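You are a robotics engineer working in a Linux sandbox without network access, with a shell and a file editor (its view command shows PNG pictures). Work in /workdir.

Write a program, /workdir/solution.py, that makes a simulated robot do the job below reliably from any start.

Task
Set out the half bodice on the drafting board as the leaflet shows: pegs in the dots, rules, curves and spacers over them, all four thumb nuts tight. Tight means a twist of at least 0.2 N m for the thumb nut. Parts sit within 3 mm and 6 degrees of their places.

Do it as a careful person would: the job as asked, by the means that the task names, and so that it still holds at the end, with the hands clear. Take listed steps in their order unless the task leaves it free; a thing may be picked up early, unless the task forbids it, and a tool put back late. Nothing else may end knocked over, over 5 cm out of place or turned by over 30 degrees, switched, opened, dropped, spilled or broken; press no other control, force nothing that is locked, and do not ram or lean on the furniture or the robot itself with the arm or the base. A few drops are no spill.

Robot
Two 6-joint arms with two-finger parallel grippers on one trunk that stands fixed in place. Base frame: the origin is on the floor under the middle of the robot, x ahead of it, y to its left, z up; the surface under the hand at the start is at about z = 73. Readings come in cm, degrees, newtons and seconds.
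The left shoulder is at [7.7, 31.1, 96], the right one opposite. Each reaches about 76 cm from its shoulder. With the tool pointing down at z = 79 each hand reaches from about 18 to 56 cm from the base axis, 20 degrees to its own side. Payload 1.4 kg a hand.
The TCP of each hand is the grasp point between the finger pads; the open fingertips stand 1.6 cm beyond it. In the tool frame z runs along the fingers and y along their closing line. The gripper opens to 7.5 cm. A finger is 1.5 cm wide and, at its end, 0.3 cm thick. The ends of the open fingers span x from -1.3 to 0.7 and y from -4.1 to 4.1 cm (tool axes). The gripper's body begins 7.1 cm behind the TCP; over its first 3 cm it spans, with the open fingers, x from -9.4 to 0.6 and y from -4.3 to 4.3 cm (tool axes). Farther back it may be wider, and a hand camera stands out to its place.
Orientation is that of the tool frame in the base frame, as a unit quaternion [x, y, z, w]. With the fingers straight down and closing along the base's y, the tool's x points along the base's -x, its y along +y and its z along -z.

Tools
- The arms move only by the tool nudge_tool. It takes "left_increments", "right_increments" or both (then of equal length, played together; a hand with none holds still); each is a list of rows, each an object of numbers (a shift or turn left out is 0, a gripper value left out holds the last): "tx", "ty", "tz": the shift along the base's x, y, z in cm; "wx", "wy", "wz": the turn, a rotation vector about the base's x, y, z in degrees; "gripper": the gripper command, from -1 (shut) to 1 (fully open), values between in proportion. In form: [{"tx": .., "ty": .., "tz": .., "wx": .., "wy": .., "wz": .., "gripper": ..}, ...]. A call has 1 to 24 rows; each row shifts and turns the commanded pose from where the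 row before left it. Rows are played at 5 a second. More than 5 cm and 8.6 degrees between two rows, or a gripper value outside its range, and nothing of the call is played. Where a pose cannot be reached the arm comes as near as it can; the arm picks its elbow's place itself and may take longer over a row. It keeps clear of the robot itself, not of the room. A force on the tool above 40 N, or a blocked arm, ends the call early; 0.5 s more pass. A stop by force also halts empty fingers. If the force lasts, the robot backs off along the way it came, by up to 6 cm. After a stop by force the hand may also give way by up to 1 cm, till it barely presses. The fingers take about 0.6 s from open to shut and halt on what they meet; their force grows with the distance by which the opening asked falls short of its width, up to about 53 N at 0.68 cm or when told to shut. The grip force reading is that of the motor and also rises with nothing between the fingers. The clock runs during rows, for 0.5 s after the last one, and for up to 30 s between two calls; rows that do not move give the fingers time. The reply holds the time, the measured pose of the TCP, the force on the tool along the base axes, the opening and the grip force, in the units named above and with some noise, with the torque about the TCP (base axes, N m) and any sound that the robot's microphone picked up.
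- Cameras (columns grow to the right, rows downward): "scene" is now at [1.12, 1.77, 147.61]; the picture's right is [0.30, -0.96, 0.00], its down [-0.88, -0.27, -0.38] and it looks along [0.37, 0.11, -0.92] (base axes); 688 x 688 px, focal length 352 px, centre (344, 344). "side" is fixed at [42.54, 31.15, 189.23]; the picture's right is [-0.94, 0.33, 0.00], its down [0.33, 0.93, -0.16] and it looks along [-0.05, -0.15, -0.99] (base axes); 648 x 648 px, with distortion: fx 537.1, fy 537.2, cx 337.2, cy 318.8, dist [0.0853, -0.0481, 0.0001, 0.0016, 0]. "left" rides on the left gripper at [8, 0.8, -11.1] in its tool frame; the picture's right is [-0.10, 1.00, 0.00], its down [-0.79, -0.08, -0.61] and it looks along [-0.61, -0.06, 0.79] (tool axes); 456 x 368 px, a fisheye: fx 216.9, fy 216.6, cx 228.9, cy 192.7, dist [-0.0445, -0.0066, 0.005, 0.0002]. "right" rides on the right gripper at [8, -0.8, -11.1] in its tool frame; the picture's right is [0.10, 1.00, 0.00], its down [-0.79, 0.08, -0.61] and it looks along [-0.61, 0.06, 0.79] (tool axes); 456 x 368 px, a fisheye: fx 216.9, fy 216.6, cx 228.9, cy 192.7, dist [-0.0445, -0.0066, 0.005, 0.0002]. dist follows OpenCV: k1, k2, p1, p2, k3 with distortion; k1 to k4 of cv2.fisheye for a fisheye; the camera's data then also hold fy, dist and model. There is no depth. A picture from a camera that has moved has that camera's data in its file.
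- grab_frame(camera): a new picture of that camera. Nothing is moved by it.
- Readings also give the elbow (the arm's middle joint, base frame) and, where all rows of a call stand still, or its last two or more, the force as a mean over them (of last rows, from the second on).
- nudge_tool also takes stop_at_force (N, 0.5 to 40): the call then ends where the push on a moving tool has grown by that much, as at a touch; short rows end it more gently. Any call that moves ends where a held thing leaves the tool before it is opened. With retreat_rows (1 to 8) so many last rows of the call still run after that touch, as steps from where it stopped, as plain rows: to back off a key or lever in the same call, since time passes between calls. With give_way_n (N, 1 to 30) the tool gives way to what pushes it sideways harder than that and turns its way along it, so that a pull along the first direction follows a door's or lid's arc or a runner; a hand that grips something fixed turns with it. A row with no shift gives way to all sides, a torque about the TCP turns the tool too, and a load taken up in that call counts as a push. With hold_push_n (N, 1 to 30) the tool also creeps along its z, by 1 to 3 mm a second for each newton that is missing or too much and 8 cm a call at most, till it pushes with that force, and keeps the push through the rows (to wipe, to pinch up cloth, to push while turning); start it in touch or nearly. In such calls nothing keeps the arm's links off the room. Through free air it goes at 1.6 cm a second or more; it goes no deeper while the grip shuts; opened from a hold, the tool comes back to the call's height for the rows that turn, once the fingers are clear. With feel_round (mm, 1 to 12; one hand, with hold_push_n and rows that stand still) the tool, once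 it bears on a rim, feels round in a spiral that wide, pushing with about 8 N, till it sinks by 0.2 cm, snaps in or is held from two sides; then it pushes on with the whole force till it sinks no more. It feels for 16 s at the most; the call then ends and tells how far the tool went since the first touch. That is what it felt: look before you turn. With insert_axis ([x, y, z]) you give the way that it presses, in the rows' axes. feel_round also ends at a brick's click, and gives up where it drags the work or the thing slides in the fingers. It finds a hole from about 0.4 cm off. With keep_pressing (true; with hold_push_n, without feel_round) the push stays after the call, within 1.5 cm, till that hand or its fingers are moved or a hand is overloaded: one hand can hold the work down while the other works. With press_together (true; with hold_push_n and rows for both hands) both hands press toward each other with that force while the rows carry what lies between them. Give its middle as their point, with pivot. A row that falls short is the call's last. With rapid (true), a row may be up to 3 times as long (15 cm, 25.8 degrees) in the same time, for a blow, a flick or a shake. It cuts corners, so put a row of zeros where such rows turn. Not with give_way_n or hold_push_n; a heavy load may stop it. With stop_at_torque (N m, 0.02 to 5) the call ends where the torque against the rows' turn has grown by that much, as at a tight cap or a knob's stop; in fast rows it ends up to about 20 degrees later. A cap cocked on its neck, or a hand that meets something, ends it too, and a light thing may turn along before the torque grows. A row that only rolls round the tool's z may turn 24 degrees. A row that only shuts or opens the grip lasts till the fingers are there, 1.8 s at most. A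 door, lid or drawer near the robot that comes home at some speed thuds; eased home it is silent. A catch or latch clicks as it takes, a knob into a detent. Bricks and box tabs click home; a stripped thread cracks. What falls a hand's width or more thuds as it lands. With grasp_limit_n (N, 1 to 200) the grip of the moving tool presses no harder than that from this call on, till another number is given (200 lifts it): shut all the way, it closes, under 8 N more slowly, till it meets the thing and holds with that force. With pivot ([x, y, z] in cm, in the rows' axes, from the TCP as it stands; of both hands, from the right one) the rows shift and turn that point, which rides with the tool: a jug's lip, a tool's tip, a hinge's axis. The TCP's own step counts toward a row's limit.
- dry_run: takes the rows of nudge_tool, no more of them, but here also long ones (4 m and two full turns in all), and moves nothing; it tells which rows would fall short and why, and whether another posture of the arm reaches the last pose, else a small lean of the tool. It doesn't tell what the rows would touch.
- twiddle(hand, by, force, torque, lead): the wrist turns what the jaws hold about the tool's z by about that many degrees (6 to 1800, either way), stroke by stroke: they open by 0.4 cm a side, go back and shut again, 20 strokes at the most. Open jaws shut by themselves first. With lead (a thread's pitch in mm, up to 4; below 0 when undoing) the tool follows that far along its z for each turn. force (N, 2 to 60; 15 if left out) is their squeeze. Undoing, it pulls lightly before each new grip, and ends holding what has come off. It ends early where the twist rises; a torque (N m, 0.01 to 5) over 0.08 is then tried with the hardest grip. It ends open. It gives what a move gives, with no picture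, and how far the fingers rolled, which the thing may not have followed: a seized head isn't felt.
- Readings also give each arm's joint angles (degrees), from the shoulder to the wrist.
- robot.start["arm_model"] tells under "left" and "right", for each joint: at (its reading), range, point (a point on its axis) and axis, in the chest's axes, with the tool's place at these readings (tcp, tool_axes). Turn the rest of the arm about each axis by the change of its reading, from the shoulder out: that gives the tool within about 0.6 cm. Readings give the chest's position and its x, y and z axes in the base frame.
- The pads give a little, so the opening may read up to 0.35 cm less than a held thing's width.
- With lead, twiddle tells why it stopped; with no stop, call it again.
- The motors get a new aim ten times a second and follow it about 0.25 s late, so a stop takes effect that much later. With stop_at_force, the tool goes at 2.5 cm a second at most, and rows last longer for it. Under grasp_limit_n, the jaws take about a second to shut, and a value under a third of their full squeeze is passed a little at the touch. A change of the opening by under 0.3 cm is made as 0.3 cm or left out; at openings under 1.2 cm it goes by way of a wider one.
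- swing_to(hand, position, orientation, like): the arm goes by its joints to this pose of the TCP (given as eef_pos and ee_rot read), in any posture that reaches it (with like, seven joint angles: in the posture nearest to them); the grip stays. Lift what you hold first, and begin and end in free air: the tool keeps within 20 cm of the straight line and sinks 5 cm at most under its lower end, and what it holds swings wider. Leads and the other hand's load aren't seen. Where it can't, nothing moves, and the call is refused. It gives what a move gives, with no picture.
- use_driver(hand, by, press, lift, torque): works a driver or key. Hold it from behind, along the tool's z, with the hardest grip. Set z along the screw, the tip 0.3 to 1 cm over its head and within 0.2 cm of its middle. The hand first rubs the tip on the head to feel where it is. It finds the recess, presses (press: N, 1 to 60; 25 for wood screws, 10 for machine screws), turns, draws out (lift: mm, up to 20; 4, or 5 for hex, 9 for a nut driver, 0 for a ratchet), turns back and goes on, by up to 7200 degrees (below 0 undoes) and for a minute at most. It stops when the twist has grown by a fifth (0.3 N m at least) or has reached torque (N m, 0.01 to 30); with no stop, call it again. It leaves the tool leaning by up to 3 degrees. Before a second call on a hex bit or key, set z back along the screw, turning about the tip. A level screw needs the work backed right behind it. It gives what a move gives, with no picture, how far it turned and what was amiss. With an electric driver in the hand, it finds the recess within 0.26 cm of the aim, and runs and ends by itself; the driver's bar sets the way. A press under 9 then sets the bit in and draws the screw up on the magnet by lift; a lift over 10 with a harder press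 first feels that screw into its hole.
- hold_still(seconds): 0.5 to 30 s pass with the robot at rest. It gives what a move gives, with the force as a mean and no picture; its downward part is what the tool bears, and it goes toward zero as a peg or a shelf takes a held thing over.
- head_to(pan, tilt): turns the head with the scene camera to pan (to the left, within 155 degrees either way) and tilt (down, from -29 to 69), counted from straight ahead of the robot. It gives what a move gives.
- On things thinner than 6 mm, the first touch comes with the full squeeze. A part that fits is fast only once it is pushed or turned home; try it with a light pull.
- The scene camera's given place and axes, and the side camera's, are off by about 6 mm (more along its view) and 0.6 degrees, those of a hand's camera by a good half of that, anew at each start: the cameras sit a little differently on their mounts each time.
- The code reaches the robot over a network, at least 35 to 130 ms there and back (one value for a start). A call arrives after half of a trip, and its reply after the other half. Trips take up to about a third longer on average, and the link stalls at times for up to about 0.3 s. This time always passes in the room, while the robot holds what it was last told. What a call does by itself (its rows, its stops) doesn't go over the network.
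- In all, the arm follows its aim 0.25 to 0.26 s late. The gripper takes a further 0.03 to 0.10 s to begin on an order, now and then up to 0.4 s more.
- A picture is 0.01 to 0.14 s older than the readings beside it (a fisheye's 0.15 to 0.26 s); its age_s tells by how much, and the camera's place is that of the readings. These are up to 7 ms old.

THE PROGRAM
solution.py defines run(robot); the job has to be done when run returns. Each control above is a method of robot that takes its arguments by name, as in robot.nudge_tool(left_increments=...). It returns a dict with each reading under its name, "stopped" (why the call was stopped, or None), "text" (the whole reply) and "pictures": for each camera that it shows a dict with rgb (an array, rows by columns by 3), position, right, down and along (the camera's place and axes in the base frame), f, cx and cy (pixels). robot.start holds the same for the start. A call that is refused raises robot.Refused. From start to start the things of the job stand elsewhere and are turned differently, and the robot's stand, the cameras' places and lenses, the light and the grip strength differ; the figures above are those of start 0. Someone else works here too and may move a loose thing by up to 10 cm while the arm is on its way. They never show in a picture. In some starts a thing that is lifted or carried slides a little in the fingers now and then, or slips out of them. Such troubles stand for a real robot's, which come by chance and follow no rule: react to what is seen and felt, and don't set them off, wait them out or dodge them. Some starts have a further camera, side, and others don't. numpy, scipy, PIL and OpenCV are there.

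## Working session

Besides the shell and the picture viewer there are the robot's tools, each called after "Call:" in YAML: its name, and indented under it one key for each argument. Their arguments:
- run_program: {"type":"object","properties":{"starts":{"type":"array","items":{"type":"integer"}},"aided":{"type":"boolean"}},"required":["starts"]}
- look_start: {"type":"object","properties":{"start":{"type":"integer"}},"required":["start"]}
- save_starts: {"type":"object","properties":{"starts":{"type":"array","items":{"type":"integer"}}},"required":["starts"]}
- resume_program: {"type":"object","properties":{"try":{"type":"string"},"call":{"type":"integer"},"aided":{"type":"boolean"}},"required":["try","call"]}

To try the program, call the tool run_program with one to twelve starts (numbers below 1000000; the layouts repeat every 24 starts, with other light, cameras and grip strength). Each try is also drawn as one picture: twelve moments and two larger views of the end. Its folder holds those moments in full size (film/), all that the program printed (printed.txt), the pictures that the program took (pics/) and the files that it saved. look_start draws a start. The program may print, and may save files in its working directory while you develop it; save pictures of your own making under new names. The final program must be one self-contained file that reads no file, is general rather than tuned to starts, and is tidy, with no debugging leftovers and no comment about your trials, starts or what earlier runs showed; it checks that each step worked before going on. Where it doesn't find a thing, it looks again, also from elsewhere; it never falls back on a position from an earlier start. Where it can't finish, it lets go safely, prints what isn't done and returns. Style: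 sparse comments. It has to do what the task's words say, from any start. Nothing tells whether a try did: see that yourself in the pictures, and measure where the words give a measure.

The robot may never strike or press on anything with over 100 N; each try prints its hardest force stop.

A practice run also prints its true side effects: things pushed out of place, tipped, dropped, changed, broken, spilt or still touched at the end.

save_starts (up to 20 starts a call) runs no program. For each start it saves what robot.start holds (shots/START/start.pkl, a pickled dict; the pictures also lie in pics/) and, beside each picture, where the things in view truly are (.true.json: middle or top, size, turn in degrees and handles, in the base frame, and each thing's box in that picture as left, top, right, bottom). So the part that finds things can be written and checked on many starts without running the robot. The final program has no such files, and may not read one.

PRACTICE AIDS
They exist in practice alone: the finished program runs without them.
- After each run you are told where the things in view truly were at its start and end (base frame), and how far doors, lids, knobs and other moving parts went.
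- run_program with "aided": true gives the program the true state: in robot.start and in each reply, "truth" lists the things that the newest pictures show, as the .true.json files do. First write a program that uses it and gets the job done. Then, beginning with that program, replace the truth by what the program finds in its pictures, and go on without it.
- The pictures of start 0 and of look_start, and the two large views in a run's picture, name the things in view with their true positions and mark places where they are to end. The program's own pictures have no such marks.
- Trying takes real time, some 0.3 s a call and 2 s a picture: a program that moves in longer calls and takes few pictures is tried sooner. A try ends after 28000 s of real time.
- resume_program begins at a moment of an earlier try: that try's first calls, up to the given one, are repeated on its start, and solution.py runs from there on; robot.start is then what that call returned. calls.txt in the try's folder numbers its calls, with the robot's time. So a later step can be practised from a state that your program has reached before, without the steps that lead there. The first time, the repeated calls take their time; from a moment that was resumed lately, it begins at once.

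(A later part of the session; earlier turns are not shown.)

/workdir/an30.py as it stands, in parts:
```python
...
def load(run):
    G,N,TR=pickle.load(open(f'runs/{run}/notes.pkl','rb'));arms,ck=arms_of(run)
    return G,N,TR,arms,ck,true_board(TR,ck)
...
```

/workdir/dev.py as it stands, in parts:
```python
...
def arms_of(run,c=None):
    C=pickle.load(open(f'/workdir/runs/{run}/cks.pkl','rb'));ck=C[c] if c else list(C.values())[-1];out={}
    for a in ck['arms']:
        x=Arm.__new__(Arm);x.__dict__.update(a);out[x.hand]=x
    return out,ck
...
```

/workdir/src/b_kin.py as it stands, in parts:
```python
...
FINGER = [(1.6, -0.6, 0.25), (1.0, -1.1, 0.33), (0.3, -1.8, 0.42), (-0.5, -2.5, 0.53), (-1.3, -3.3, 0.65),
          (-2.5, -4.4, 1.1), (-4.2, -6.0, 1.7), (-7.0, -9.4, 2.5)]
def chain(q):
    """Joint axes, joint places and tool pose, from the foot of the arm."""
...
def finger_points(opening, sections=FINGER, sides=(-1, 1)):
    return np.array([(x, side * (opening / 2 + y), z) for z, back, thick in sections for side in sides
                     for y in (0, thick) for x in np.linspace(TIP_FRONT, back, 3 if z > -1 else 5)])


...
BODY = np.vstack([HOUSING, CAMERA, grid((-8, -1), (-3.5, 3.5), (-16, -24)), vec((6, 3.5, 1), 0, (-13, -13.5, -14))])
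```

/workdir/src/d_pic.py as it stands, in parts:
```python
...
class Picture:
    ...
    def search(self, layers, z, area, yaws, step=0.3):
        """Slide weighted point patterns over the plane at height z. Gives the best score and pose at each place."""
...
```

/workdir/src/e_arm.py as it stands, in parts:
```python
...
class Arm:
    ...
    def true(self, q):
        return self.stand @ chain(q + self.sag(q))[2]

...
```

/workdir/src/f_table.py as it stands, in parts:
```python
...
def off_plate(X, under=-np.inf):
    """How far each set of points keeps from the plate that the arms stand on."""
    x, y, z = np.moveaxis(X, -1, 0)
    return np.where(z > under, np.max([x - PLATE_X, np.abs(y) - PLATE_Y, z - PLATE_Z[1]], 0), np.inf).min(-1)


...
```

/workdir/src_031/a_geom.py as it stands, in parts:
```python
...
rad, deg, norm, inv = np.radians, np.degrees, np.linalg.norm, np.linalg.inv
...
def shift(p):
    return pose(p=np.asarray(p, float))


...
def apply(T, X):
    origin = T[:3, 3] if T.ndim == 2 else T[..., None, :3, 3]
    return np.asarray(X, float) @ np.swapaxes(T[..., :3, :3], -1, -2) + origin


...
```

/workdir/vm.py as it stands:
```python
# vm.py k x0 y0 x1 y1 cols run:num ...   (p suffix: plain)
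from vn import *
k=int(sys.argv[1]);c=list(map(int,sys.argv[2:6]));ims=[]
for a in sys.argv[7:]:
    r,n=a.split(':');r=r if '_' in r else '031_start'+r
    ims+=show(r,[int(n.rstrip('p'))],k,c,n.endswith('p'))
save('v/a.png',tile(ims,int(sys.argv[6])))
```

```bash
cd /workdir && for s in 44:33[6-9],34[0-9],35[0-9] 47:22[0-9],23[0-9]; do st=${s%%:*}; pat=$(echo ${s#*:} | sed 's/,/ \\|^c/g'); grep "^c$pat " runs/033_start$st/notes.txt | cut -c1-200; echo; done
```

```text
c338 t543 w665 held #338 peg 0.68 26 [0] moved [0.29 0.45 0.01] [ 0.09 -0.78 -0.  ]
c338 t543 w665 board #338  0.98 188 moved [ 0.17 -0.57  0.81]
c338 t543 w665 aim step [0.16 0.   0.  ] miss 0.82 over 0.27
c344 t551 w676 held #344 peg 0.66 25 [0] moved [0.21 0.41 0.01] [ 0.1  -0.66 -0.  ]
c344 t551 w676 board #344  0.98 188 moved [ 0.63 -0.53  0.69]
c344 t551 w676 aim step [-0.14  0.04 -0.  ] miss 0.72 over 0.30
c347 t555 w681 held #347 peg 0.68 26 [0] moved [0.22 0.42 0.01] [ 0.13 -0.68 -0.  ]
c347 t555 w681 board #347  0.98 188 moved [ 0.57 -0.52  0.66]
c347 t555 w681 aim step [-0.04  0.03 -0.  ] miss 0.23 over 0.30
c349 t558 w686 dip 0.56 0.56 [6.   0.86] [-1.9, 0.4, 2.1]
c350 t559 w689 STOP stopped in row 5 (left hand): the force on the tool passed its limit at 40 N (the readings are from after the stop); the commanded pose is now the measured one
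c350 t559 w689 SHORT 0 5 ["left joints allow a turn about the tool's z of: [170.0, -80.0]", 'stops so far: 1, the hardest at 40 N', 'stopped in row 5 (left hand): the force on the tool passed its limi
c350 t559 w689 down 0.14 [ 1.78 -1.53] [-0.22 -0.    0.05] [0.4, 0.3, 1.7]
c351 t561 w691 down 0.05 [ 1.03 -0.77] [0.01 0.14 0.13] [-1.3, 3.8, 13.3]
c355 t565 w695 confirm #355 peg 0.96 24 True [-0.05 -0.02  0.19] [-0.1   0.03  0.  ]
c355 t565 w695 TRUTH peg [([51.3, 43.4, 75.8], 100.0, 7), ([25.6, 29.6, 76.0], 62.0, 0), ([25.8, 39.8, 76.0], 61.0, 0), ([44.8, 34.3, 76.0], 104.0, 0), ([44.4, 19.0, 76.0], 94.0, 0)]
c355 t565 w695 CHECKPOINT
c355 t565 w695 PLAN the peg at the arm point left seat 1.36 tilt 10.00 [16. 60. 64. 48. -1. -2.] [-31.  13. 145.  16.   7.  42.]
c359 t572 w699 sight #359 peg 0.74 17 moved [-9.56 -0.94] 0.00

c222 t403 w431 held #222 peg 0.74 28 [0] moved [ 1.99 -0.11 -0.15] [-0.11 -0.14  0.  ]
c222 t403 w432 board #222  0.94 118 moved [-1.05  0.34  0.31]
c222 t403 w432 aim step [-0.39  0.11 -0.  ] miss 1.35 over 0.59
c232 t417 w453 held #232 peg 0.74 28 [0] moved [ 1.87  0.   -0.16] [ 0.01 -0.25 -0.  ]
c232 t417 w453 board #232  0.94 117 moved [-0.18  0.31  0.2 ]
c232 t417 w453 aim step [-0.09 -0.23  0.  ] miss 0.85 over 0.67
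c233 t419 w456 STOP stopped in row 4 (left hand): the force on the tool passed its limit at 40 N (the readings are from after the stop); the commanded pose is now the measured one
c233 t419 w456 SHORT 0 4 ["left joints allow a turn about the tool's z of: [120.0, -120.0]", 'stops so far: 1, the hardest at 40 N', 'stopped in row 4 (left hand): the force on the tool passed its lim
c235 t422 w461 dip 0.15 0.15 [-0.44 -0.66] [-4.5, 2.8, 9.9]
c236 t422 w462 MISSED peg
c236 t422 w462 TRUTH peg [([57.2, 28.1, 75.8], 84.0, 0), ([56.7, 24.1, 75.8], 84.0, 0), ([43.9, 24.7, 76.0], -26.0, 0), ([43.4, 9.8, 77.5], 65.0, 8), ([55.3, 12.1, 75.8], 82.0, 7)]
c238 t423 w466 held #238 peg 0.66 25 [0] moved [0.01 0.1  0.03] [-0.    0.03 -0.  ]
c238 t423 w466 board #238  0.98 144 moved [-0.48  0.18 -0.51]
c238 t423 w466 aim step [-2.93 -0.22  0.  ] miss 10.50 over 2.89
```

```bash
cd /workdir && grep -l dry_run exp*.py an*.py; grep -rh "meet the robot" runs/00*/printed.txt runs/01*/printed.txt runs/02*/printed.txt 2>/dev/null | head -3 | cut -c1-600; for f in $(grep -l dry_run exp*.py); do echo $f; grep -n -B8 -A8 dry_run $f | cut -c1-200 | head -40; done | tail -70
```

```text
exp13.py
exp5.py
exp13.py
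1-def run(robot):
2-    robot=Spy(robot)
3-    j=restore(Job,robot,BLOB);a=j.arms[0]
4-    try:
5-        j.travel(a,pose(pointing(rad(-90)),[28,2,84]),3.4)
6-        def ok(T):
7-            d=np.r_[T[:3,3]-a.aim[:3,3],deg(rotvec(T[:3,:3]@a.aim[:3,:3].T))]
8:            t=robot.dry_run(left_increments=[dict(zip(("tx","ty","tz","wx","wy","wz"),map(float,d)))])['text']
9-            return 'every row' in t,t
10-        for yaw in(-90,-60,-120,0):
11-            for z in(76.8,79,82):
12-                lo,hi=8,26
13-                for _ in range(7):
14-                    m=(lo+hi)/2
15-                    if ok(pose(pointing(rad(yaw)),[m,2,z]))[0]:hi=m
16-                    else:lo=m
exp5.py
13-        a=A['left'];out['hand']=[]
14-        for q in([-20,-10,80,20,0,90],[-20,-10,80,20,0,-90],[-20,-10,80,20,0,0]):
15-            go(a,rad(q),rest=4,opening=3)
16-            out['hand'].append((a.reading,robot.grab_frame(camera='scene')['pictures']['scene']))
17-        go(a,a.solve(pose(pointing(0),[40,20,90])))
18-        for x in(28,26,24,22,20,18):
19-          for z in(76,80,84):
20-            d=np.array([x,15,z])-a.aim[:3,3]
21:            print(x,z,robot.dry_run(left_increments=[dict(tx=d[0],ty=d[1],tz=d[2])])['text'][:200])
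22-    pickle.dump(out,open('log.pkl','wb'))
```

```bash
cd /workdir && cat > an40.py <<'EOF'
# seating log per part: truth before/after rocking
import sys,re,glob,ast
for d in sorted(glob.glob(f'runs/{sys.argv[1]}_start*'),key=lambda s:int(s.split('start')[1])):
    cur=None;out={}
    for l in open(d+'/notes.txt'):
        w=l.split()
        if len(w)<4: continue
        m=re.search(r'PLAN the (.*) (left|right) (seat|relay|drag)',l)
        if m:
            x=m[1].split();cur=x[0][:3] if x[-1]=='part' else x[0][:2]+x[-2][:2].title();out.setdefault(cur,[]);continue
        if w[3]=='down': last=w[4]
        if w[3]=='dip': out[cur].append('|d'+w[4]);last=''
        if w[3]=='rocked': out[cur].append('r'+w[4])
        if w[3]=='MISSED': out[cur].append('M')
        if w[3]=='confirm': out[cur].append('C')
        if w[3]=='TRUTH':
            T=ast.literal_eval(l[l.index('['):])
            if cur[:2]=='sp': T=[t for t in T if t[0][2]>75];out[cur].append(last+'('+','.join('%.1f'%t[0][2] for t in T)+')')
            elif cur[:2]!='pe' and T: out[cur].append(last+'(%.1f/%d)'%(T[0][0][2],T[0][2]))
    for k in sys.argv[2:]:
        if k in out: print(d.split('start')[1],k,' '.join(out[k])[:230])
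EOF
for p in gre blu spNa ora yel pur pin tea; do python3 an40.py 033 $p; done
```

```text
30 gre |d0.90 -0.03(75.6/0) r4 C -0.03(75.6/0)
34 gre |d0.45 0.05(75.8/4) r4 C 0.02(75.6/0)
37 gre |d0.49 -0.01(75.6/0) r4 C -0.07(75.6/0)
38 gre |d0.98 0.04(75.6/0) r4 C -0.15(75.6/0)
39 gre |d0.46 0.03(75.8/7) r4 C -0.06(75.6/0)
40 gre |d0.42 0.13(75.8/7) r4 C 0.06(75.6/0)
41 gre |d0.42 0.03(75.7/4) r4 C -0.01(75.6/0)
42 gre |d0.48 1.86(77.7/8) r4 C 0.10(75.7/0)
44 gre |d0.47 0.09(75.7/4) r4 C 0.12(75.6/0)
45 gre |d0.43 1.86(77.7/3) r4 C -0.09(75.6/0)
46 gre |d-0.18 M (79.2/2) |d0.30 2.39(78.9/6) r4 1.56(78.6/12) r6 0.46(77.2/9) r7 M 0.22(76.6/7) |d1.07 0.88(78.3/15) r4 0.66(77.6/11) r6 0.59(77.5/11) r7 M 0.05(76.3/6) |d0.98 1.10(78.5/15) r4 0.73(77.8/12) r6 0.67(77.6/11) r7 M 0.29(76
47 gre |d0.46 0.13(76.0/4) r4 C 0.09(75.6/0)
30 blu |d0.88 0.21(75.7/4) r4 0.22(75.7/4) r6 C 0.13(75.6/0)
34 blu |d0.67 0.07(75.6/0) r4 C 0.05(75.6/0)
37 blu |d0.66 0.82(76.5/3) r4 C 0.06(75.6/0)
38 blu |d0.54 0.97(76.5/3) r4 C 0.14(75.6/0)
39 blu |d0.50 0.02(75.6/0) r4 C -0.02(75.6/0)
40 blu |d0.91 0.05(75.6/0) r4 C 0.03(75.6/0)
41 blu |d0.75 0.05(75.6/0) r4 C 0.01(75.6/0)
42 blu |d0.80 0.82(76.5/3) r4 C 0.07(75.6/0)
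44 blu |d0.85 -0.04(75.6/0) r4 C 0.02(75.6/0)
45 blu |d0.63 0.75(76.5/3) r4 C 0.01(75.6/0)
47 blu |d0.55 0.03(75.6/0) r4 C 0.02(75.6/0)
30 spNa |d0.79 0.00(75.6) r4 C -0.01(75.6)
34 spNa |d0.49 -0.01() r4 C -0.09()
37 spNa |d0.47 -0.04(75.6) r4 C -0.04(75.6)
38 spNa |d0.56 2.28() r4 2.28() r6 C -0.00()
39 spNa |d0.67 2.24(78.0) r4 C -0.07(75.6)
40 spNa |d0.43 0.03() r4 C -0.14()
41 spNa |d0.00 M (79.3) |d0.59 -0.02(75.6) r4 C -0.05(75.6)
42 spNa |d0.83 0.02(75.6) r4 C -0.09(75.6)
44 spNa |d0.49 2.33(78.0) r4 C -0.01(75.6)
45 spNa |d0.78 -0.01(75.6) r4 C -0.05(75.6)
47 spNa |d0.58 0.02(75.6) r4 C -0.02(75.6)
30 ora |d0.90 -0.01(76.4/0) r4 C -0.12(76.4/0)
34 ora |d1.01 0.02(76.4/0) r4 C -0.06(76.4/0)
37 ora |d0.59 0.64(77.2/0) r4 C -0.08(76.4/0)
38 ora |d0.58 0.01(76.4/0) r4 C -0.06(76.4/0)
39 ora |d0.96 -0.00(76.4/1) r4 C -0.08(76.4/0)
40 ora |d0.41 0.02(76.4/0) r4 C -0.00(76.4/0)
41 ora |d0.11 M (78.4/0) |d0.07 M (78.4/0) |d0.05 M (78.5/1) |d1.09 0.04(76.5/0) r4 C -0.13(76.4/0)
42 ora |d0.97 0.07(76.6/1) r4 C -0.08(76.4/0)
44 ora |d0.59 -0.03(76.4/0) r4 C -0.06(76.4/0)
45 ora |d0.05 M (78.4/0) |d0.07 M (78.4/0) |d0.47 0.65(77.2/0) r4 C -0.11(76.4/0)
47 ora |d0.07 M (78.4/0) |d0.84 0.64(77.2/0) r4 C -0.11(76.4/0)
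30 yel |d0.62 0.75(77.3/4) r4 C 0.04(76.4/0)
34 yel |d0.47 0.77(77.3/4) r4 C 0.03(76.4/0)
37 yel |d0.33 1.38(77.9/7) r4 1.31(77.9/6) r6 0.75(77.3/4) r7 C 0.01(76.4/0)
38 yel |d0.51 0.78(77.3/4) r4 C 0.04(76.4/0)
39 yel |d0.50 0.75(77.3/4) r4 C 0.01(76.4/0)
40 yel |d0.79 0.76(77.3/4) r4 C 0.02(76.4/0)
41 yel |d0.56 0.72(77.3/4) r4 C -0.03(76.4/0)
42 yel |d0.48 0.77(77.3/4) r4 C 0.05(76.4/0)
44 yel |d0.31 0.80(77.3/4) r4 C -0.03(76.4/0)
45 yel |d0.71 0.74(77.3/4) r4 C 0.03(76.4/0)
47 yel |d0.65 0.81(77.3/4) r4 C 0.05(76.4/0)
30 pur |d0.45 -0.01(76.5/1) r4 C -0.13(76.4/0)
34 pur |d0.90 1.20(77.8/2) r4 C 0.00(76.5/7)
37 pur |d0.64 1.00(77.6/5) r4 C 0.11(76.6/9)
38 pur |d0.70 0.07(76.7/2) r4 C 0.04(76.4/0)
39 pur |d0.41 0.70(77.3/8) r4 C 0.08(76.5/5)
40 pur |d0.53 1.29(77.9/1) r4 1.09(77.7/3) r6 0.21(76.8/3) r7 C 0.18(76.6/10)
41 pur |d0.50 0.04(76.6/2) r4 C -0.01(76.6/8)
42 pur |d0.71 0.77(77.4/7) r4 C 0.12(76.6/7)
44 pur |d0.60 1.32(77.9/2) r4 C 0.08(76.5/3)
45 pur |d-0.08 M (78.9/3) |d0.69 0.85(77.5/7) r4 0.21(76.8/4) r6 C 0.03(76.4/0)
30 pin |d0.17 M (78.9/3) |d0.97 -0.08(77.2/1) r4 C -0.06(77.2/0)
34 pin |d0.11 M (79.0/3) |d0.96 0.68(78.0/1) r4 C -0.07(77.2/0)
37 pin |d0.88 -0.06(77.3/1) r4 C -0.13(77.2/0)
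39 pin |d0.63 -0.03(77.4/2) r4 C -0.14(77.2/0)
40 pin |d0.92 0.78(78.0/0) r4 0.63(78.0/1) r6 C 0.06(77.2/0)
41 pin |d1.00 0.16(77.7/4) r4 C -0.12(77.2/0)
42 pin |d1.19 0.22(77.6/4) r4 C 0.03(77.2/0)
45 pin |d0.56 0.10(77.7/4) r4 C 0.02(77.2/0)
34 tea 
37 tea |d0.46 -0.05(77.2/1) r4 C -0.06(77.2/0)
39 tea 
42 tea |d0.48 -0.16(77.2/0) r4 C -0.10(77.2/0)
45 tea |d0.70 0.02(77.2/0) r4 C -0.09(77.2/0)
```

```bash
cd /workdir && awk '/PLAN the green/{p=1} p' runs/033_start46/notes.txt | cut -c1-175 | sed 's/"right hand out.*row \([0-9]*\): the arm would meet the robot.s body;/ \1/' | head -75; grep -h "PLAN the green" runs/033_*/notes.txt | cut -d' ' -f5-
```

```text
c472 t805 w995 PLAN the green part right seat 0.61 tilt 0.00 [ 25.  40. 108.  29.   0.  25.] [ 63.  45.  92.  41.   0. -32.]
c478 t825 w1012 sight #478 green 0.87 134 moved [0.15 0.88] 0.04
c480 t828 w1015 sight #480 green 0.34 52 moved [-0.79  3.2 ] 0.38
c481 t830 w1016 land [-0.17  1.2   0.6 ]
c485 t836 w1023 grip green over -0.11 off [-1.02  0.88 -0.08] width 2.52
c489 t844 w1037 held #489 green 0.43 47 [0] moved [0.45 0.04 0.02] [ 0.01  1.52 -0.02]
c489 t844 w1037 board #489  0.88 160 moved [-0.47 -0.25  0.48]
c489 t844 w1037 aim step [-3.17 -0.55 -1.01] miss 20.12 over 2.13
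c492 t848 w1043 held #492 green 0.47 51 [0] moved [1.01 0.01 0.09] [ 0.01  1.76 -0.05]
c492 t848 w1043 board #492  0.83 128 moved [0.43 0.4  0.99]
c492 t848 w1043 aim step [0.14 0.05 0.35] miss 1.39 over 0.34
c495 t851 w1050 held #495 green 0.47 51 [0] moved [0.24 0.01 0.06] [ 0.01  1.56 -0.06]
c495 t851 w1050 board #495  0.84 130 moved [0.44 0.64 1.14]
c495 t851 w1050 aim step [-0.04  0.46 -0.05] miss 1.60 over 0.76
c508 t872 w1075 held #508 green 0.49 53 [0] moved [-1.12 -0.01 -0.04] [ 0.01  0.88 -0.18]
c508 t872 w1075 board #508  0.83 132 moved [0.43 0.74 1.34]
c508 t872 w1075 aim step [ 0.03  0.16 -0.41] miss 1.35 over 0.91
c510 t873 w1079 held #510 green 0.47 51 [0] moved [-0.23 -0.    0.02] [-0.    1.29 -0.22]
c510 t873 w1079 board #510  0.85 135 moved [0.68 0.55 1.38]
c510 t873 w1079 aim step [-0.11  0.01  0.18] miss 0.54 over 0.86
c513 t878 w1087 dip -0.18 -0.27 [ 0.15 -0.71 -0.33  0.23] [-3.2, -8.1, 5.4]
c514 t878 w1088 MISSED green
c514 t878 w1088 TRUTH green [([26.0, 8.4, 79.2], 95.0, 2)]
c516 t880 w1093 held #516 green 0.49 44.70 [4] moved [-8.3  -0.18 -0.04] [-0.02 -0.19 -0.1 ]
c516 t880 w1093 board #516  0.88 155 moved [ 0.21 -0.23  0.87]
c516 t880 w1093 aim step [-1.67  1.13 -0.91] miss 11.35 over 1.96
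c519 t884 w1098 held #519 green 0.48 52 [0] moved [ 0.31 -0.04  0.06] [-0.01  0.02  0.06]
c519 t884 w1098 board #519  0.85 138 moved [ 1.1  -0.04  1.2 ]
c519 t884 w1098 aim step [0.13 0.14 0.24] miss 1.14 over 0.65
c524 t891 w1107 held #524 green 0.51 55 [0] moved [ 1.74 -0.06  0.1 ] [-0.01  0.44 -0.07]
c524 t891 w1107 board #524  0.82 133 moved [0.66 0.84 1.23]
c524 t891 w1107 aim step [-0.28 -0.36 -0.09] miss 2.17 over 0.65
c537 t911 w1131 held #537 green 0.51 55 [0] moved [-0.45 -0.06  0.05] [-0.   -0.28 -0.06]
c537 t911 w1131 board #537  0.85 137 moved [0.42 0.84 1.19]
c537 t911 w1131 aim step [ 0.47  0.18 -0.25] miss 2.66 over 0.71
c546 t924 w1148 held #546 green 0.48 51 [0] moved [ 0.25 -0.05  0.03] [-0.02 -0.08  0.04]
c546 t924 w1148 board #546  0.85 137 moved [0.32 1.12 1.24]
c546 t924 w1148 aim step [-0.1  -0.16  0.21] miss 1.01 over 0.79
c550 t930 w1155 held #550 green 0.47 51 [0] moved [ 0.29 -0.06  0.04] [-0.03 -0.13  0.  ]
c550 t930 w1155 board #550  0.87 143 moved [-0.05 -0.04  0.77]
c550 t930 w1155 aim step [ 0.19 -0.07 -0.03] miss 1.00 over 0.75
c552 t932 w1158 held #552 green 0.48 52 [0] moved [-0.14 -0.11  0.04] [-0.02 -0.13 -0.03]
c552 t932 w1158 board #552  0.86 138 moved [0.3  1.08 1.09]
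c552 t932 w1158 aim step [-0.06  0.04 -0.25] miss 0.83 over 0.79
c556 t938 w1166 dip 0.30 0.20 [-1.09 -0.32  0.01 -0.1 ] [-1.8, -5.9, 4.9]
c557 t939 w1167 down 2.60 [ 3.24 -0.07] [ 0.27 -1.11 -0.04] [-3.4, -7.1, 5.3]
c558 t941 w1169 down 2.42 [3.61 0.11] [ 0.28 -1.09  0.01] [0.6, -3.1, 6.3]
c559 t943 w1171 down 2.39 [ 3.95 -0.04] [ 0.25 -1.16  0.01] [-0.6, -3.0, 7.1]
c560 t943 w1172 TRUTH green [([26.2, 7.8, 78.9], 94.0, 6)]
c562 t954 w1190 rocked 4 2.28 [-1.14 13.57]
c563 t956 w1193 down 2.08 [2.89 2.92] [ 1.01 -0.6   0.57] [-0.8, -1.3, 7.8]
c564 t958 w1196 down 1.85 [3.58 2.48] [ 0.79 -1.01  0.57] [0.1, -0.9, 6.8]
c565 t959 w1199 down 1.58 [3.74 2.53] [ 0.82 -0.95  0.37] [-1.4, -3.2, 6.5]
c566 t961 w1202 down 1.56 [4.02 2.49] [ 0.83 -1.01  0.37] [-0.8, -2.4, 7.6]
c567 t961 w1203 TRUTH green [([25.9, 7.8, 78.6], 95.0, 12)]
c571 t975 w1225 rocked 6 1.36 [-37.88  35.71]
c572 t978 w1231 down 0.64 [-16.49  13.25] [3.12 3.68 0.66] [0.6, 5.4, 1.6]
c573 t981 w1234 down 0.47 [-17.69  12.46] [2.82 3.96 0.56] [-2.1, 1.3, 9.8]
c574 t983 w1237 down 0.46 [-17.69  12.45] [2.81 3.96 0.56] [-4.0, -0.6, 9.3]
c575 t983 w1239 TRUTH green [([24.5, 5.9, 77.2], 95.0, 9)]
c578 t995 w1257 SHORT 0 33 [ 15 short by 2.4 cm and 6.0 degrees)",
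c578 t995 w1257 rocked 7 0.23 [-58.37  47.36]
c579 t1000 w1264 down 0.22 [-35.82  18.68] [ 3.53  8.35 -0.38] [-3.6, -2.3, 5.3]
c580 t1000 w1265 MISSED green
c580 t1000 w1265 TRUTH green [([24.1, 4.0, 76.6], 93.0, 7)]
c582 t1002 w1269 held #582 green 0.23 25 [0] moved [-0.07 -0.11  0.03] [ 0.03 -0.33 -0.23]
c582 t1002 w1269 board #582  0.85 155 moved [0.43 0.29 2.59]
c582 t1002 w1269 aim step [-11.28   1.85  -0.36] miss 68.81 over 0.14
c585 t1006 w1274 held #585 green 0.40 29.40 [7] moved [-0.07 -0.11  0.06] [-0.    7.24  0.6 ]
c585 t1006 w1274 board #585  0.81 126 moved [0.5  0.34 1.16]
c585 t1006 w1274 aim step [-0.6   1.84  0.75] miss 7.20 over 0.54
c588 t1009 w1279 held #588 green 0.29 31 [0] moved [-0.46 -0.03 -0.09] [0.01 0.07 0.04]
c588 t1009 w1279 board #588  0.81 127 moved [0.83 0.24 1.25]
c588 t1009 w1279 aim step [-0.25  1.42  0.56] miss 5.23 over 0.44
c591 t1013 w1283 held #591 green 0.28 30 [0] moved [-0.57  0.11 -0.08] [ 0.01  0.32 -0.28]
the green part right seat 0.63 tilt 0.00 [ 22.  37. 114.  29.  -2.  15.] [ 60.  44.  93.  43.  -2. -37.]
the green part right seat 4.70 tilt 0.00 [ 25.  30. 127.  21.   1.  22.] [ 66.  42.  97.  42.  -5. -31.]
the green part left seat 7.35 tilt 0.00 [-70.  66.  55.  58.  -0. 110.] [-61.  32. 115.  34.   4.  26.]
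the green part left seat 0.89 tilt 0.00 [-49.  57.  73.  48.   0. -46.] [-49.  25. 128.  26.   0.  34.]
the green part right seat 0.70 tilt 0.00 [ 32.  34. 120.  25.  -2.  36.] [ 67.  45.  90.  42.  -2. -27.]
the green part left seat 9.71 tilt 0.00 [-70.  68.  52.  59.   3. 100.] [-62.  37. 106.  38.   9.  18.]
the green part right relay 11.48 tilt 0.00 [ 19.  33. 121.  26.   0.  17.] [ 56.  45.  92.  44.  -0. -20.]
the green part left seat 5.94 tilt 0.00 [-63.  45.  90.  42.   1.  45.] [-68.  51.  79.  48.   7.  18.]
the green part left seat 4.46 tilt 0.00 [-69.  59.  71.  50.  -0. 109.] [-63.  37. 107.  37.   4.  18.]
the green part left seat 8.92 tilt 10.00 [-58.  66.  55.  52.  -8. -51.] [-58.  27. 123.  23.  11.  26.]
the green part left seat 3.27 tilt 0.00 [-51.  55.  77.  48.   1. -51.] [-56.  29. 122.  32.   5.  29.]
the green part left seat 0.89 tilt 0.00 [-47.  50.  88.  39.  -0. -44.] [-47.  18. 139.  21.  -0.  32.]
the green part right seat 0.61 tilt 0.00 [ 25.  40. 108.  29.   0.  25.] [ 63.  45.  92.  41.   0. -32.]
the green part right seat 0.69 tilt 0.00 [46. 57. 68. 52.  0. -4.] [ 63.  45.  92.  41.   0. -32.]
the green part right relay 9.06 tilt 0.00 [ 24.  33. 123.  26.   1.  28.] [ 61.  51.  79.  51.   1. -38.]
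the green part left seat 3.30 tilt 0.00 [-53.  43.  97.  43.   1.  31.] [-63.  43.  96.  45.   5.  20.]
```

```bash
cd /workdir && python3 - <<'EOF'
from dev import *
import re
for st,hand,q in [(34,'left',[-60,28,121,28,6,26]),(38,'right',[67,45,90,42,-2,-27]),(39,'left',[-62,37,106,38,9,18]),(39,'left',[-45,13,140,26,2,53]),(40,'left',[-68,51,79,48,8,18]),(40,'left',[-6,12,151,-14,-3,-1]),(41,'left',[-63,36,108,36,4,19]),(42,'left',[-58,24,121,28,11,25]),(45,'left',[-44,23,127,7,-21,-44]),(46,'right',[63,44,95,50,-3,-30])]:
    a=arms_of(f'033_start{st}')[0][hand];q=rad(q)
    P=np.vstack([BODY,finger_points(2.6,FINGER[5:])])
    print(st,hand,'true %.1f cmd %.1f'%(off_plate(apply(a.true(q),P)),off_plate(apply(shift(a.foot)@chain(q)[2],P))),a.true(q)[:3,3],deg(a.errors[:6]),deg(a.bias))
EOF
```

```text
34 left true 0.8 cmd 0.6 [21.    4.82 76.86] [ 0.34  0.7  -0.46  0.12  1.21 -1.23] [ 0.02  0.09 -0.18  0.01  0.09  0.13]
38 right true 1.9 cmd 1.5 [23.78  5.07 77.04] [ 0.68  0.23 -0.93  1.66  0.96 -2.38] [-0.04  0.04 -0.16  0.05 -0.26 -0.04]
39 left true 1.1 cmd 0.6 [21.02  0.49 76.92] [-0.32  0.46 -0.94  0.8  -1.84  1.75] [-0.17 -0.05 -0.35 -0.03 -0.07 -0.07]
39 left true 2.1 cmd 1.9 [24.49 16.38 78.56] [-0.32  0.46 -0.94  0.8  -1.84  1.75] [-0.17 -0.05 -0.35 -0.03 -0.07 -0.07]
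40 left true 1.3 cmd 0.9 [21.09 -8.04 76.8 ] [ 0.41  0.54  0.09  2.04  0.23 -3.99] [ 0.08  0.11 -0.1   0.13 -0.25  0.13]
40 left true 2.2 cmd 2.4 [34.29 27.38 76.92] [ 0.41  0.54  0.09  2.04  0.23 -3.99] [ 0.08  0.11 -0.1   0.13 -0.25  0.13]
41 left true 1.1 cmd 0.8 [21.36  1.15 76.94] [ 0.24  0.02 -0.75  0.48  0.5   2.31] [ 0.03  0.14 -0.4   0.01  0.13  0.02]
42 left true 0.9 cmd 1.1 [20.86  3.83 78.99] [ 0.08  0.29 -0.09  0.41  0.46 -2.78] [ 0.03  0.02 -0.16  0.17 -0.15 -0.03]
45 left true 2.3 cmd 1.8 [34.47  7.92 78.33] [ 0.2  -0.   -0.33  2.53  0.78  0.68] [-0.02 -0.15 -0.03 -0.13  0.01  0.07]
46 right true 3.0 cmd 2.0 [22.93 -2.4  77.31] [-0.57 -0.1  -0.17  2.51 -0.58  0.52] [0.06 0.02 0.04 0.01 0.81 0.07]
```

```bash
cd /workdir && python3 vm.py 2 0 0 456 368 2 033_start46:478 033_start46:480 033_start46:510 033_start46:510p
```

```text
(no output)
```

View /workdir/v/a.png

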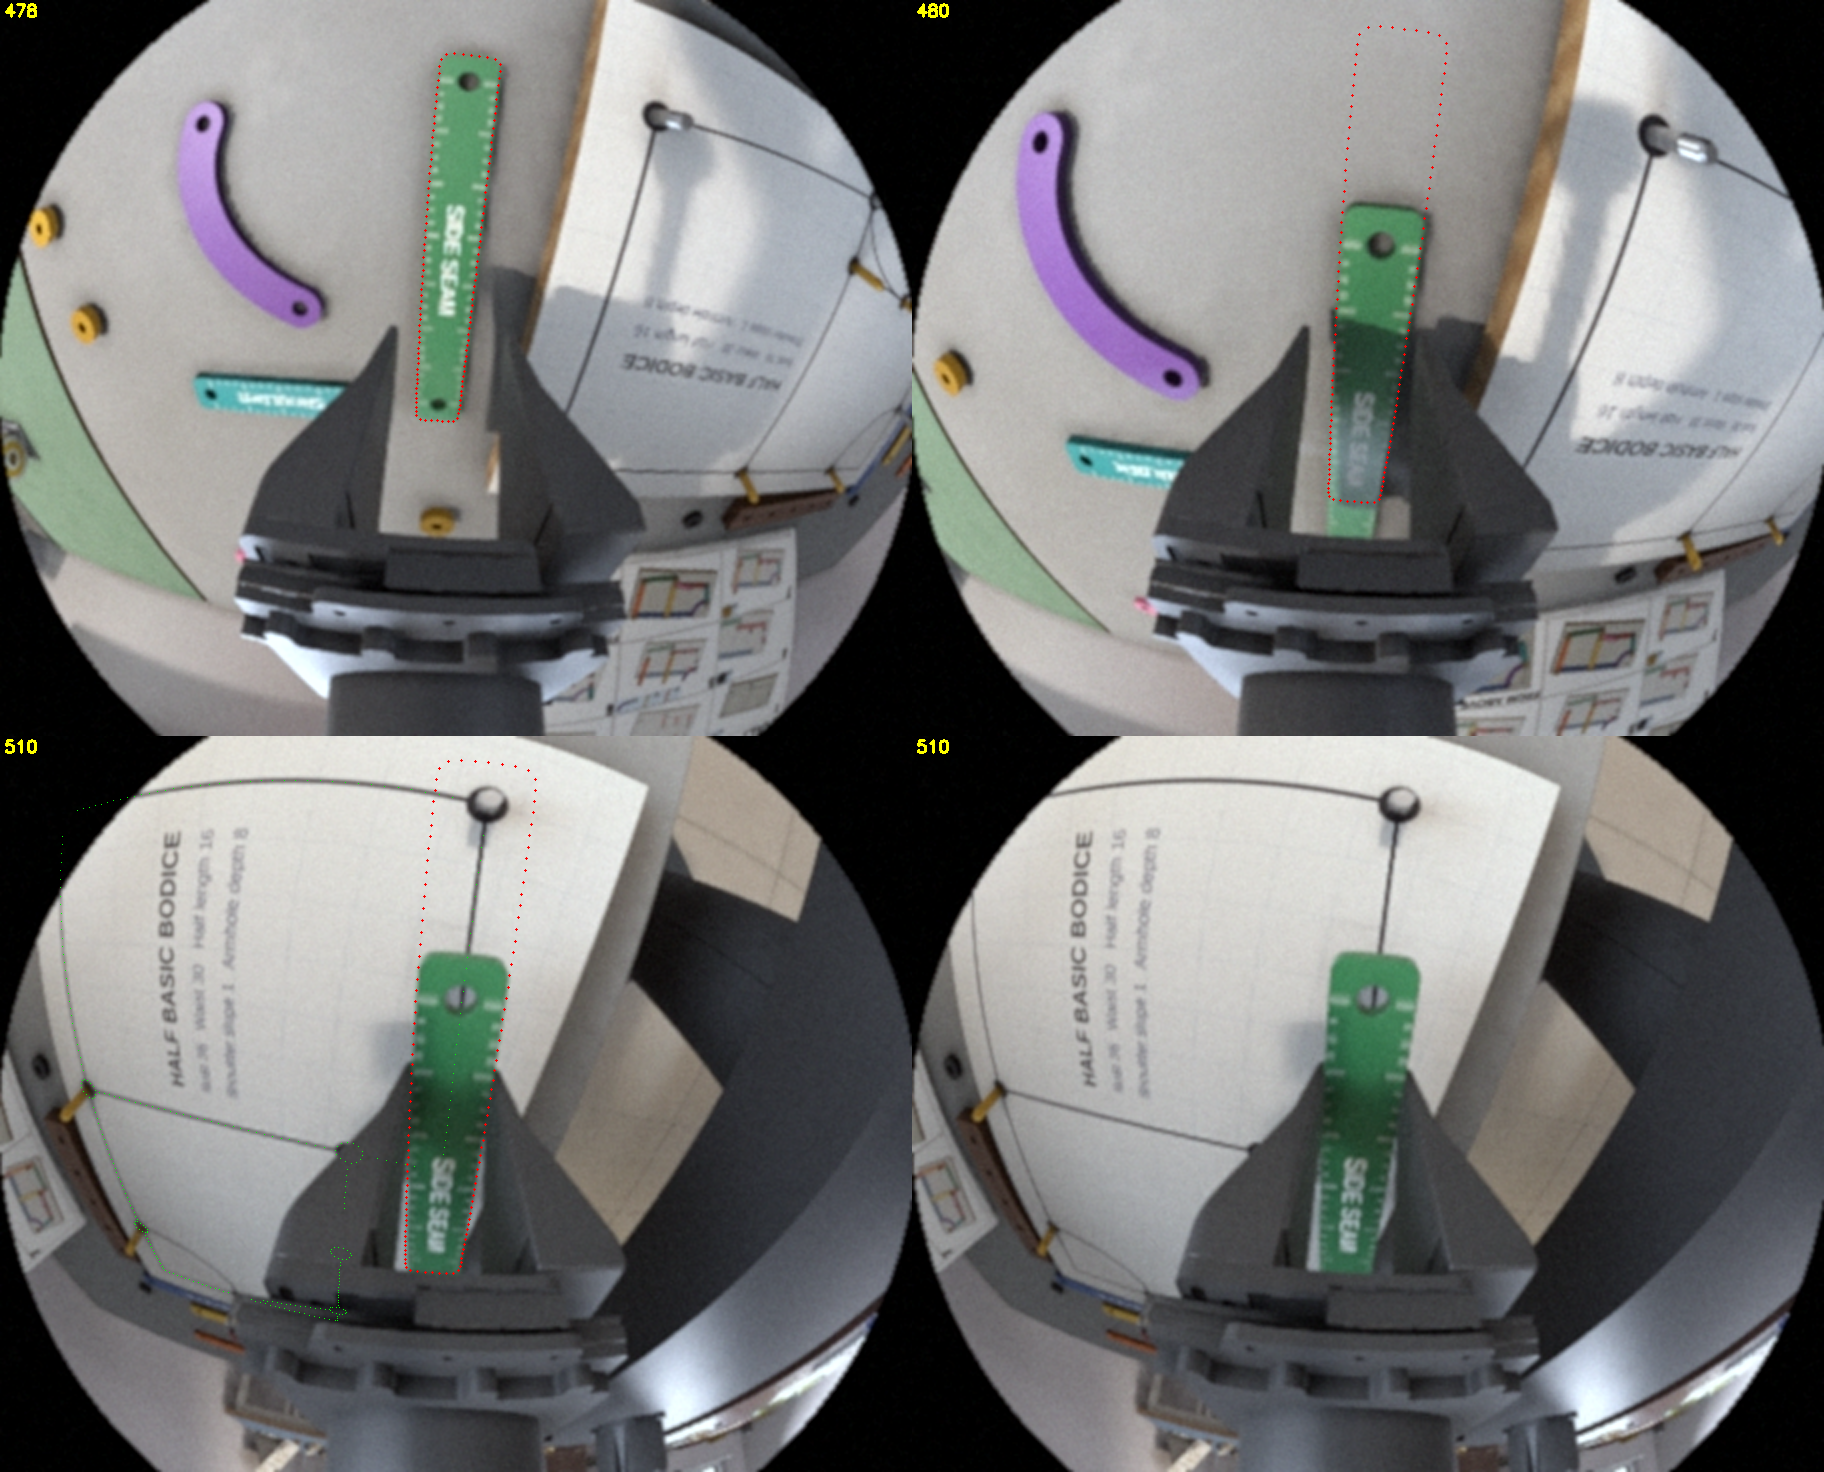

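```bash
cd /workdir && for s in 30 34 39 42; do grep -B7 -A6 "TROUBLE the fing" runs/033_start$s/notes.txt | grep -v stock | cut -c1-150; echo; done; grep -h " sight " runs/033_*/notes.txt | awk '{print $6, ($7<0.36?"<.36":$7<0.5?"<.5":$7<.65?"<.65":$7<.8?"<.8":">.8")}' | sort | uniq -c | paste - - - -
```

```text
c786 t1271 w1722 CHECKPOINT
c786 t1271 w1722 PLAN the purple part right relay 8.75 tilt 0.00 [ 11.  22. 143.  16.  -2. -51.] [50. 60. 63. 57. -2.  3.]
c792 t1289 w1731 sight #792 purple 0.88 92 moved [ 1.35 -2.03] 0.22
c794 t1292 w1733 sight #794 purple 0.00 0 moved [0. 0.] 0.00
c797 t1295 w1734 sight #797 purple 0.00 0 moved [0. 0.] 0.00
c798 t1297 w1736 land [-5.54 -0.37  4.44]
c800 t1300 w1738 land [-0.06  0.21  4.26]
c801 t1301 w1739 TROUBLE the fingers came down on something beside the purple
c806 t1313 w1745 follow [(np.float64(0.9858156028368794), 139)] [np.float64(0.06186860646343348)]
c806 t1313 w1747 CHECKPOINT
c806 t1313 w1747 PLAN the purple part right relay 9.13 tilt 0.00 [ -4.  18. 151.  12.  -1. -66.] [50. 60. 63. 57. -2.  3.]
c810 t1322 w1751 sight #810 purple 0.99 108 moved [ 1.36 -2.3 ] 0.08
c812 t1325 w1753 sight #812 purple 0.79 65 moved [0.76 0.03] 0.51

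c326 t593 w667 TRUTH peg [([26.0, 9.9, 76.0], -47.0, 0), ([26.6, 20.1, 76.0], 152.0, 0), ([45.8, 24.2, 76.0], -18.0, 0), ([45.0, 9.0, 76.0], -38.0, 0)
c326 t593 w667 CHECKPOINT
c326 t593 w668 PLAN the green part right seat 4.70 tilt 0.00 [ 25.  30. 127.  21.   1.  22.] [ 66.  42.  97.  42.  -5. -31.]
c332 t614 w683 sight #332 green 0.90 139 moved [ 0.84 -1.84] -1.20
c334 t616 w687 sight #334 green 0.00 0 moved [0. 0.] 0.00
c335 t618 w689 land [-1.95 -2.45  4.04]
c337 t621 w692 land [-1.57 -1.61  3.37]
c338 t623 w693 TROUBLE the fingers came down on something beside the green
c343 t635 w705 follow [(np.float64(0.989159891598916), 365)] [np.float64(0.004288635893707869)]
c343 t635 w709 CHECKPOINT
c343 t635 w709 PLAN the green part left seat 7.35 tilt 0.00 [-70.  66.  55.  58.  -0. 110.] [-61.  32. 115.  34.   4.  26.]
c348 t652 w721 sight #348 green 0.89 137 moved [ 1.56 -0.77] -0.07
c350 t655 w723 sight #350 green 0.90 139 moved [-0.66  0.19] -0.13

c593 t964 w1291 CHECKPOINT
c593 t964 w1291 PLAN the orange part left seat 1.22 tilt 0.00 [41. 52. 85. 43.  1. 51.] [-51.  58.  65.  57.   3. -53.]
c596 t970 w1296 sight #596 orange 1.00 175 moved [-1.46  3.17] -0.08
c598 t972 w1298 sight #598 orange 0.00 0 moved [0. 0.] 0.00
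c601 t975 w1301 sight #601 orange 0.00 0 moved [0. 0.] 0.00
c602 t977 w1303 land [0.32 0.02 0.13]
c605 t981 w1306 grip orange over -0.03 off [0.84 0.47 0.42] width 0.00
c605 t981 w1306 TROUBLE the fingers did not close on the orange
c609 t990 w1313 follow [(np.float64(0.9726027397260274), 213)] [np.float64(0.022773479560241925)]
c609 t990 w1315 CHECKPOINT
c609 t990 w1315 PLAN the orange part left seat 1.62 tilt 0.00 [47. 62. 64. 53.  1. 57.] [-52.  56.  68.  55.   3. -54.]
c612 t998 w1321 sight #612 orange 1.00 148 moved [-2.08  3.86] -0.07
c614 t1001 w1323 sight #614 orange 0.98 153 moved [ 0.   -0.19] 0.02

c462 t761 w1001 TRUTH spacer [([35.0, 37.0, 75.6], 151.0, 0), ([57.0, 9.8, 73.4], 83.0, 0)]
c462 t761 w1001 CHECKPOINT
c462 t761 w1001 PLAN the spacer at the shoulder point left seat 7.65 tilt 35.00 [-21.  51.  91.   4. -12. -15.] [ -7.   7. 153.  24. -35. -95.]
c465 t766 w1006 sight #465 spacer 0.95 56 moved [2.69 2.5 ] -0.00
c467 t769 w1008 sight #467 spacer 0.00 0 moved [0. 0.] 0.00
c468 t770 w1010 land [ 2.22 -0.63  3.12]
c472 t776 w1015 grip spacer over -0.16 off [ 1.02  0.12 -0.61] width 0.00
c472 t776 w1015 TROUBLE the fingers did not close on the spacer
c477 t789 w1027 follow [(np.float64(0.97), 194)] [np.float64(0.010148986973604283)]
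c477 t789 w1029 CHECKPOINT
c477 t789 w1030 PLAN the spacer at the shoulder point left seat 1.39 tilt 0.00 [-19.  62.  65.  53.  -0. -66.] [ 21.  12. 146.  23.  -1. -36.]
c481 t802 w1039 sight #481 spacer 0.78 45 moved [ 1.21 -0.47] 0.00
c483 t804 w1042 sight #483 spacer 0.74 43 moved [-0.65  0.68] -0.00

     24 blue >.8	      2 green <.36	      1 green <.65	      3 green <.8
     28 green >.8	      3 nut >.8	      2 orange <.36	      2 orange <.8
     33 orange >.8	      6 peg <.5	     10 peg <.65	     46 peg <.8
     82 peg >.8	     18 pink >.8	      2 purple <.36	      1 purple <.8
     43 purple >.8	     28 red >.8	      2 spacer <.36	      3 spacer <.65
     30 spacer <.8	     69 spacer >.8	     19 teal >.8	     23 yellow >.8
```

```bash
cd /workdir && cat > an41.py <<'EOF'
# jumps in the truth between consecutive pictures while nothing is held
import pickle,sys,glob,numpy as np
for d in sorted(glob.glob(f'runs/{sys.argv[1]}_start*'),key=lambda s:int(s.split('start')[1])):
    G,N,TR=pickle.load(open(d+'/notes.pkl','rb'));last={}
    for c in G:
        for t in TR[c]:
            n=t['name']
            if 'peg' in n or 'spacer' in n or 'nut' in n: continue
            p=np.array(t['centre'])
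            if n in last and p[2]<74 and last[n][1][2]<74 or n in last and 'board' in n:
                m=np.linalg.norm(p-last[n][1])
                if m>.5: print(d[-2:],n,last[n][0],c,(p-last[n][1]).round(1),t['yaw']-last[n][2])
            last[n]=c,p,t['yaw']
EOF
python3 an41.py 033; grep -h " held " runs/033_*/notes.txt | awk '{print $6, ($7<0.36?"<.36":$7<0.5?"<.5":$7<.65?"<.65":$7<.8?"<.8":">.8")}' | sort | uniq -c | paste - - - -;  grep -H " held " runs/033_*/notes.txt | grep -v "\[0\] moved" | grep -v start46 | sed 's/runs.033_start//; s/.notes.txt//' | cut -c1-130
```

```text
30 purple neckline curve 792 794 [-3.1 -5.8  0. ] 1.0
30 purple neckline curve 797 806 [ 0.3 -0.4  0. ] -1.0
34 green side seam rule 332 334 [-5.4  0.8  0. ] 0.0
39 orange waist line rule 596 598 [1.2 6.4 0. ] 0.0
44 orange waist line rule 759 768 [-0.5 -2.7  0. ] -1.0
46 green side seam rule 478 480 [5.9 0.1 0. ] 0.0
     46 blue >.8	     24 green <.36	     26 green <.5	      2 green <.65
     52 green >.8	      1 nut <.8	     11 nut >.8	      1 orange <.8
     77 orange >.8	      2 peg <.36	     26 peg <.5	    135 peg <.65
    229 peg <.8	     50 peg >.8	      1 pink <.65	      2 pink <.8
     59 pink >.8	      3 purple <.65	      6 purple <.8	     43 purple >.8
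     61 red >.8	      1 spacer <.36	      1 spacer <.5	     34 spacer <.65
     67 spacer <.8	     19 spacer >.8	     13 teal >.8	     41 yellow >.8
30:c143 t325 w304 held #143 peg 0.71 17.25 [2] moved [-4.42  0.19  0.04] [ 0.07 -0.7   0.  ]
30:c187 t385 w383 held #187 peg 0.82 20.25 [2] moved [-2.72  0.52 -0.15] [-0.02  0.14 -0.  ]
30:c252 t476 w508 held #252 peg 0.74 18.00 [2] moved [-3.83  0.26 -0.03] [-0.01  0.03 -0.  ]
30:c528 t877 w1075 held #528 blue 0.96 86.10 [1] moved [ 1.35 -0.1  -0.54] [-0.08  1.77  0.06]
30:c682 t1114 w1502 held #682 orange 0.97 108.60 [8] moved [-0.19  0.15 -0.7 ] [-0.05 -4.1  -0.16]
30:c719 t1167 w1557 held #719 orange 1.00 117.60 [6] moved [ 0.01  0.06 -0.46] [-0.08 -2.59 -0.12]
30:c824 t1343 w1768 held #824 purple 0.72 41.10 [2] moved [-3.87 -0.11 -0.27] [ 0.02 -0.37  0.61]
34:c359 t671 w736 held #359 green 0.96 73.50 [8] moved [ 0.02  0.14 -0.16] [-0.03 -5.06 -0.52]
37:c286 t517 w569 held #286 peg 0.79 19.50 [2] moved [-3.94 -0.06 -0.05] [0.   0.18 0.  ]
38:c200 t395 w412 held #200 peg 0.76 18.75 [2] moved [-3.89 -0.06 -0.04] [ 0.13 -0.3   0.  ]
38:c639 t1034 w1375 held #639 spacer 0.74 21.00 [6] moved [-0.26  0.03 -0.16] [-0.   -3.76  0.  ]
38:c849 t1376 w1840 held #849 purple 0.62 49.20 [2] moved [-3.8   0.16 -0.04] [-0.05  1.26 -0.04]
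40:c555 t925 w1151 held #555 spacer 0.82 24.75 [1] moved [ 3.78 -0.01 -0.15] [-0.01 -0.21 -0.  ]
45:c476 t829 w1065 held #476 spacer 0.56 13.50 [1] moved [ 3.07 -0.03 -0.04] [-0.01  0.   -0.  ]
45:c705 t1177 w1647 held #705 purple 0.76 33.90 [5] moved [-1.3   0.02  0.21] [ 0.03  3.41 -1.13]
47:c182 t354 w358 held #182 peg 0.89 22.50 [4] moved [-6.16  0.69 -0.16] [-0.07 -0.25 -0.  ]
47:c550 t819 w1034 held #550 peg 0.82 20.25 [4] moved [-9.71  0.44  0.36] [-0.02  0.33 -0.  ]
```

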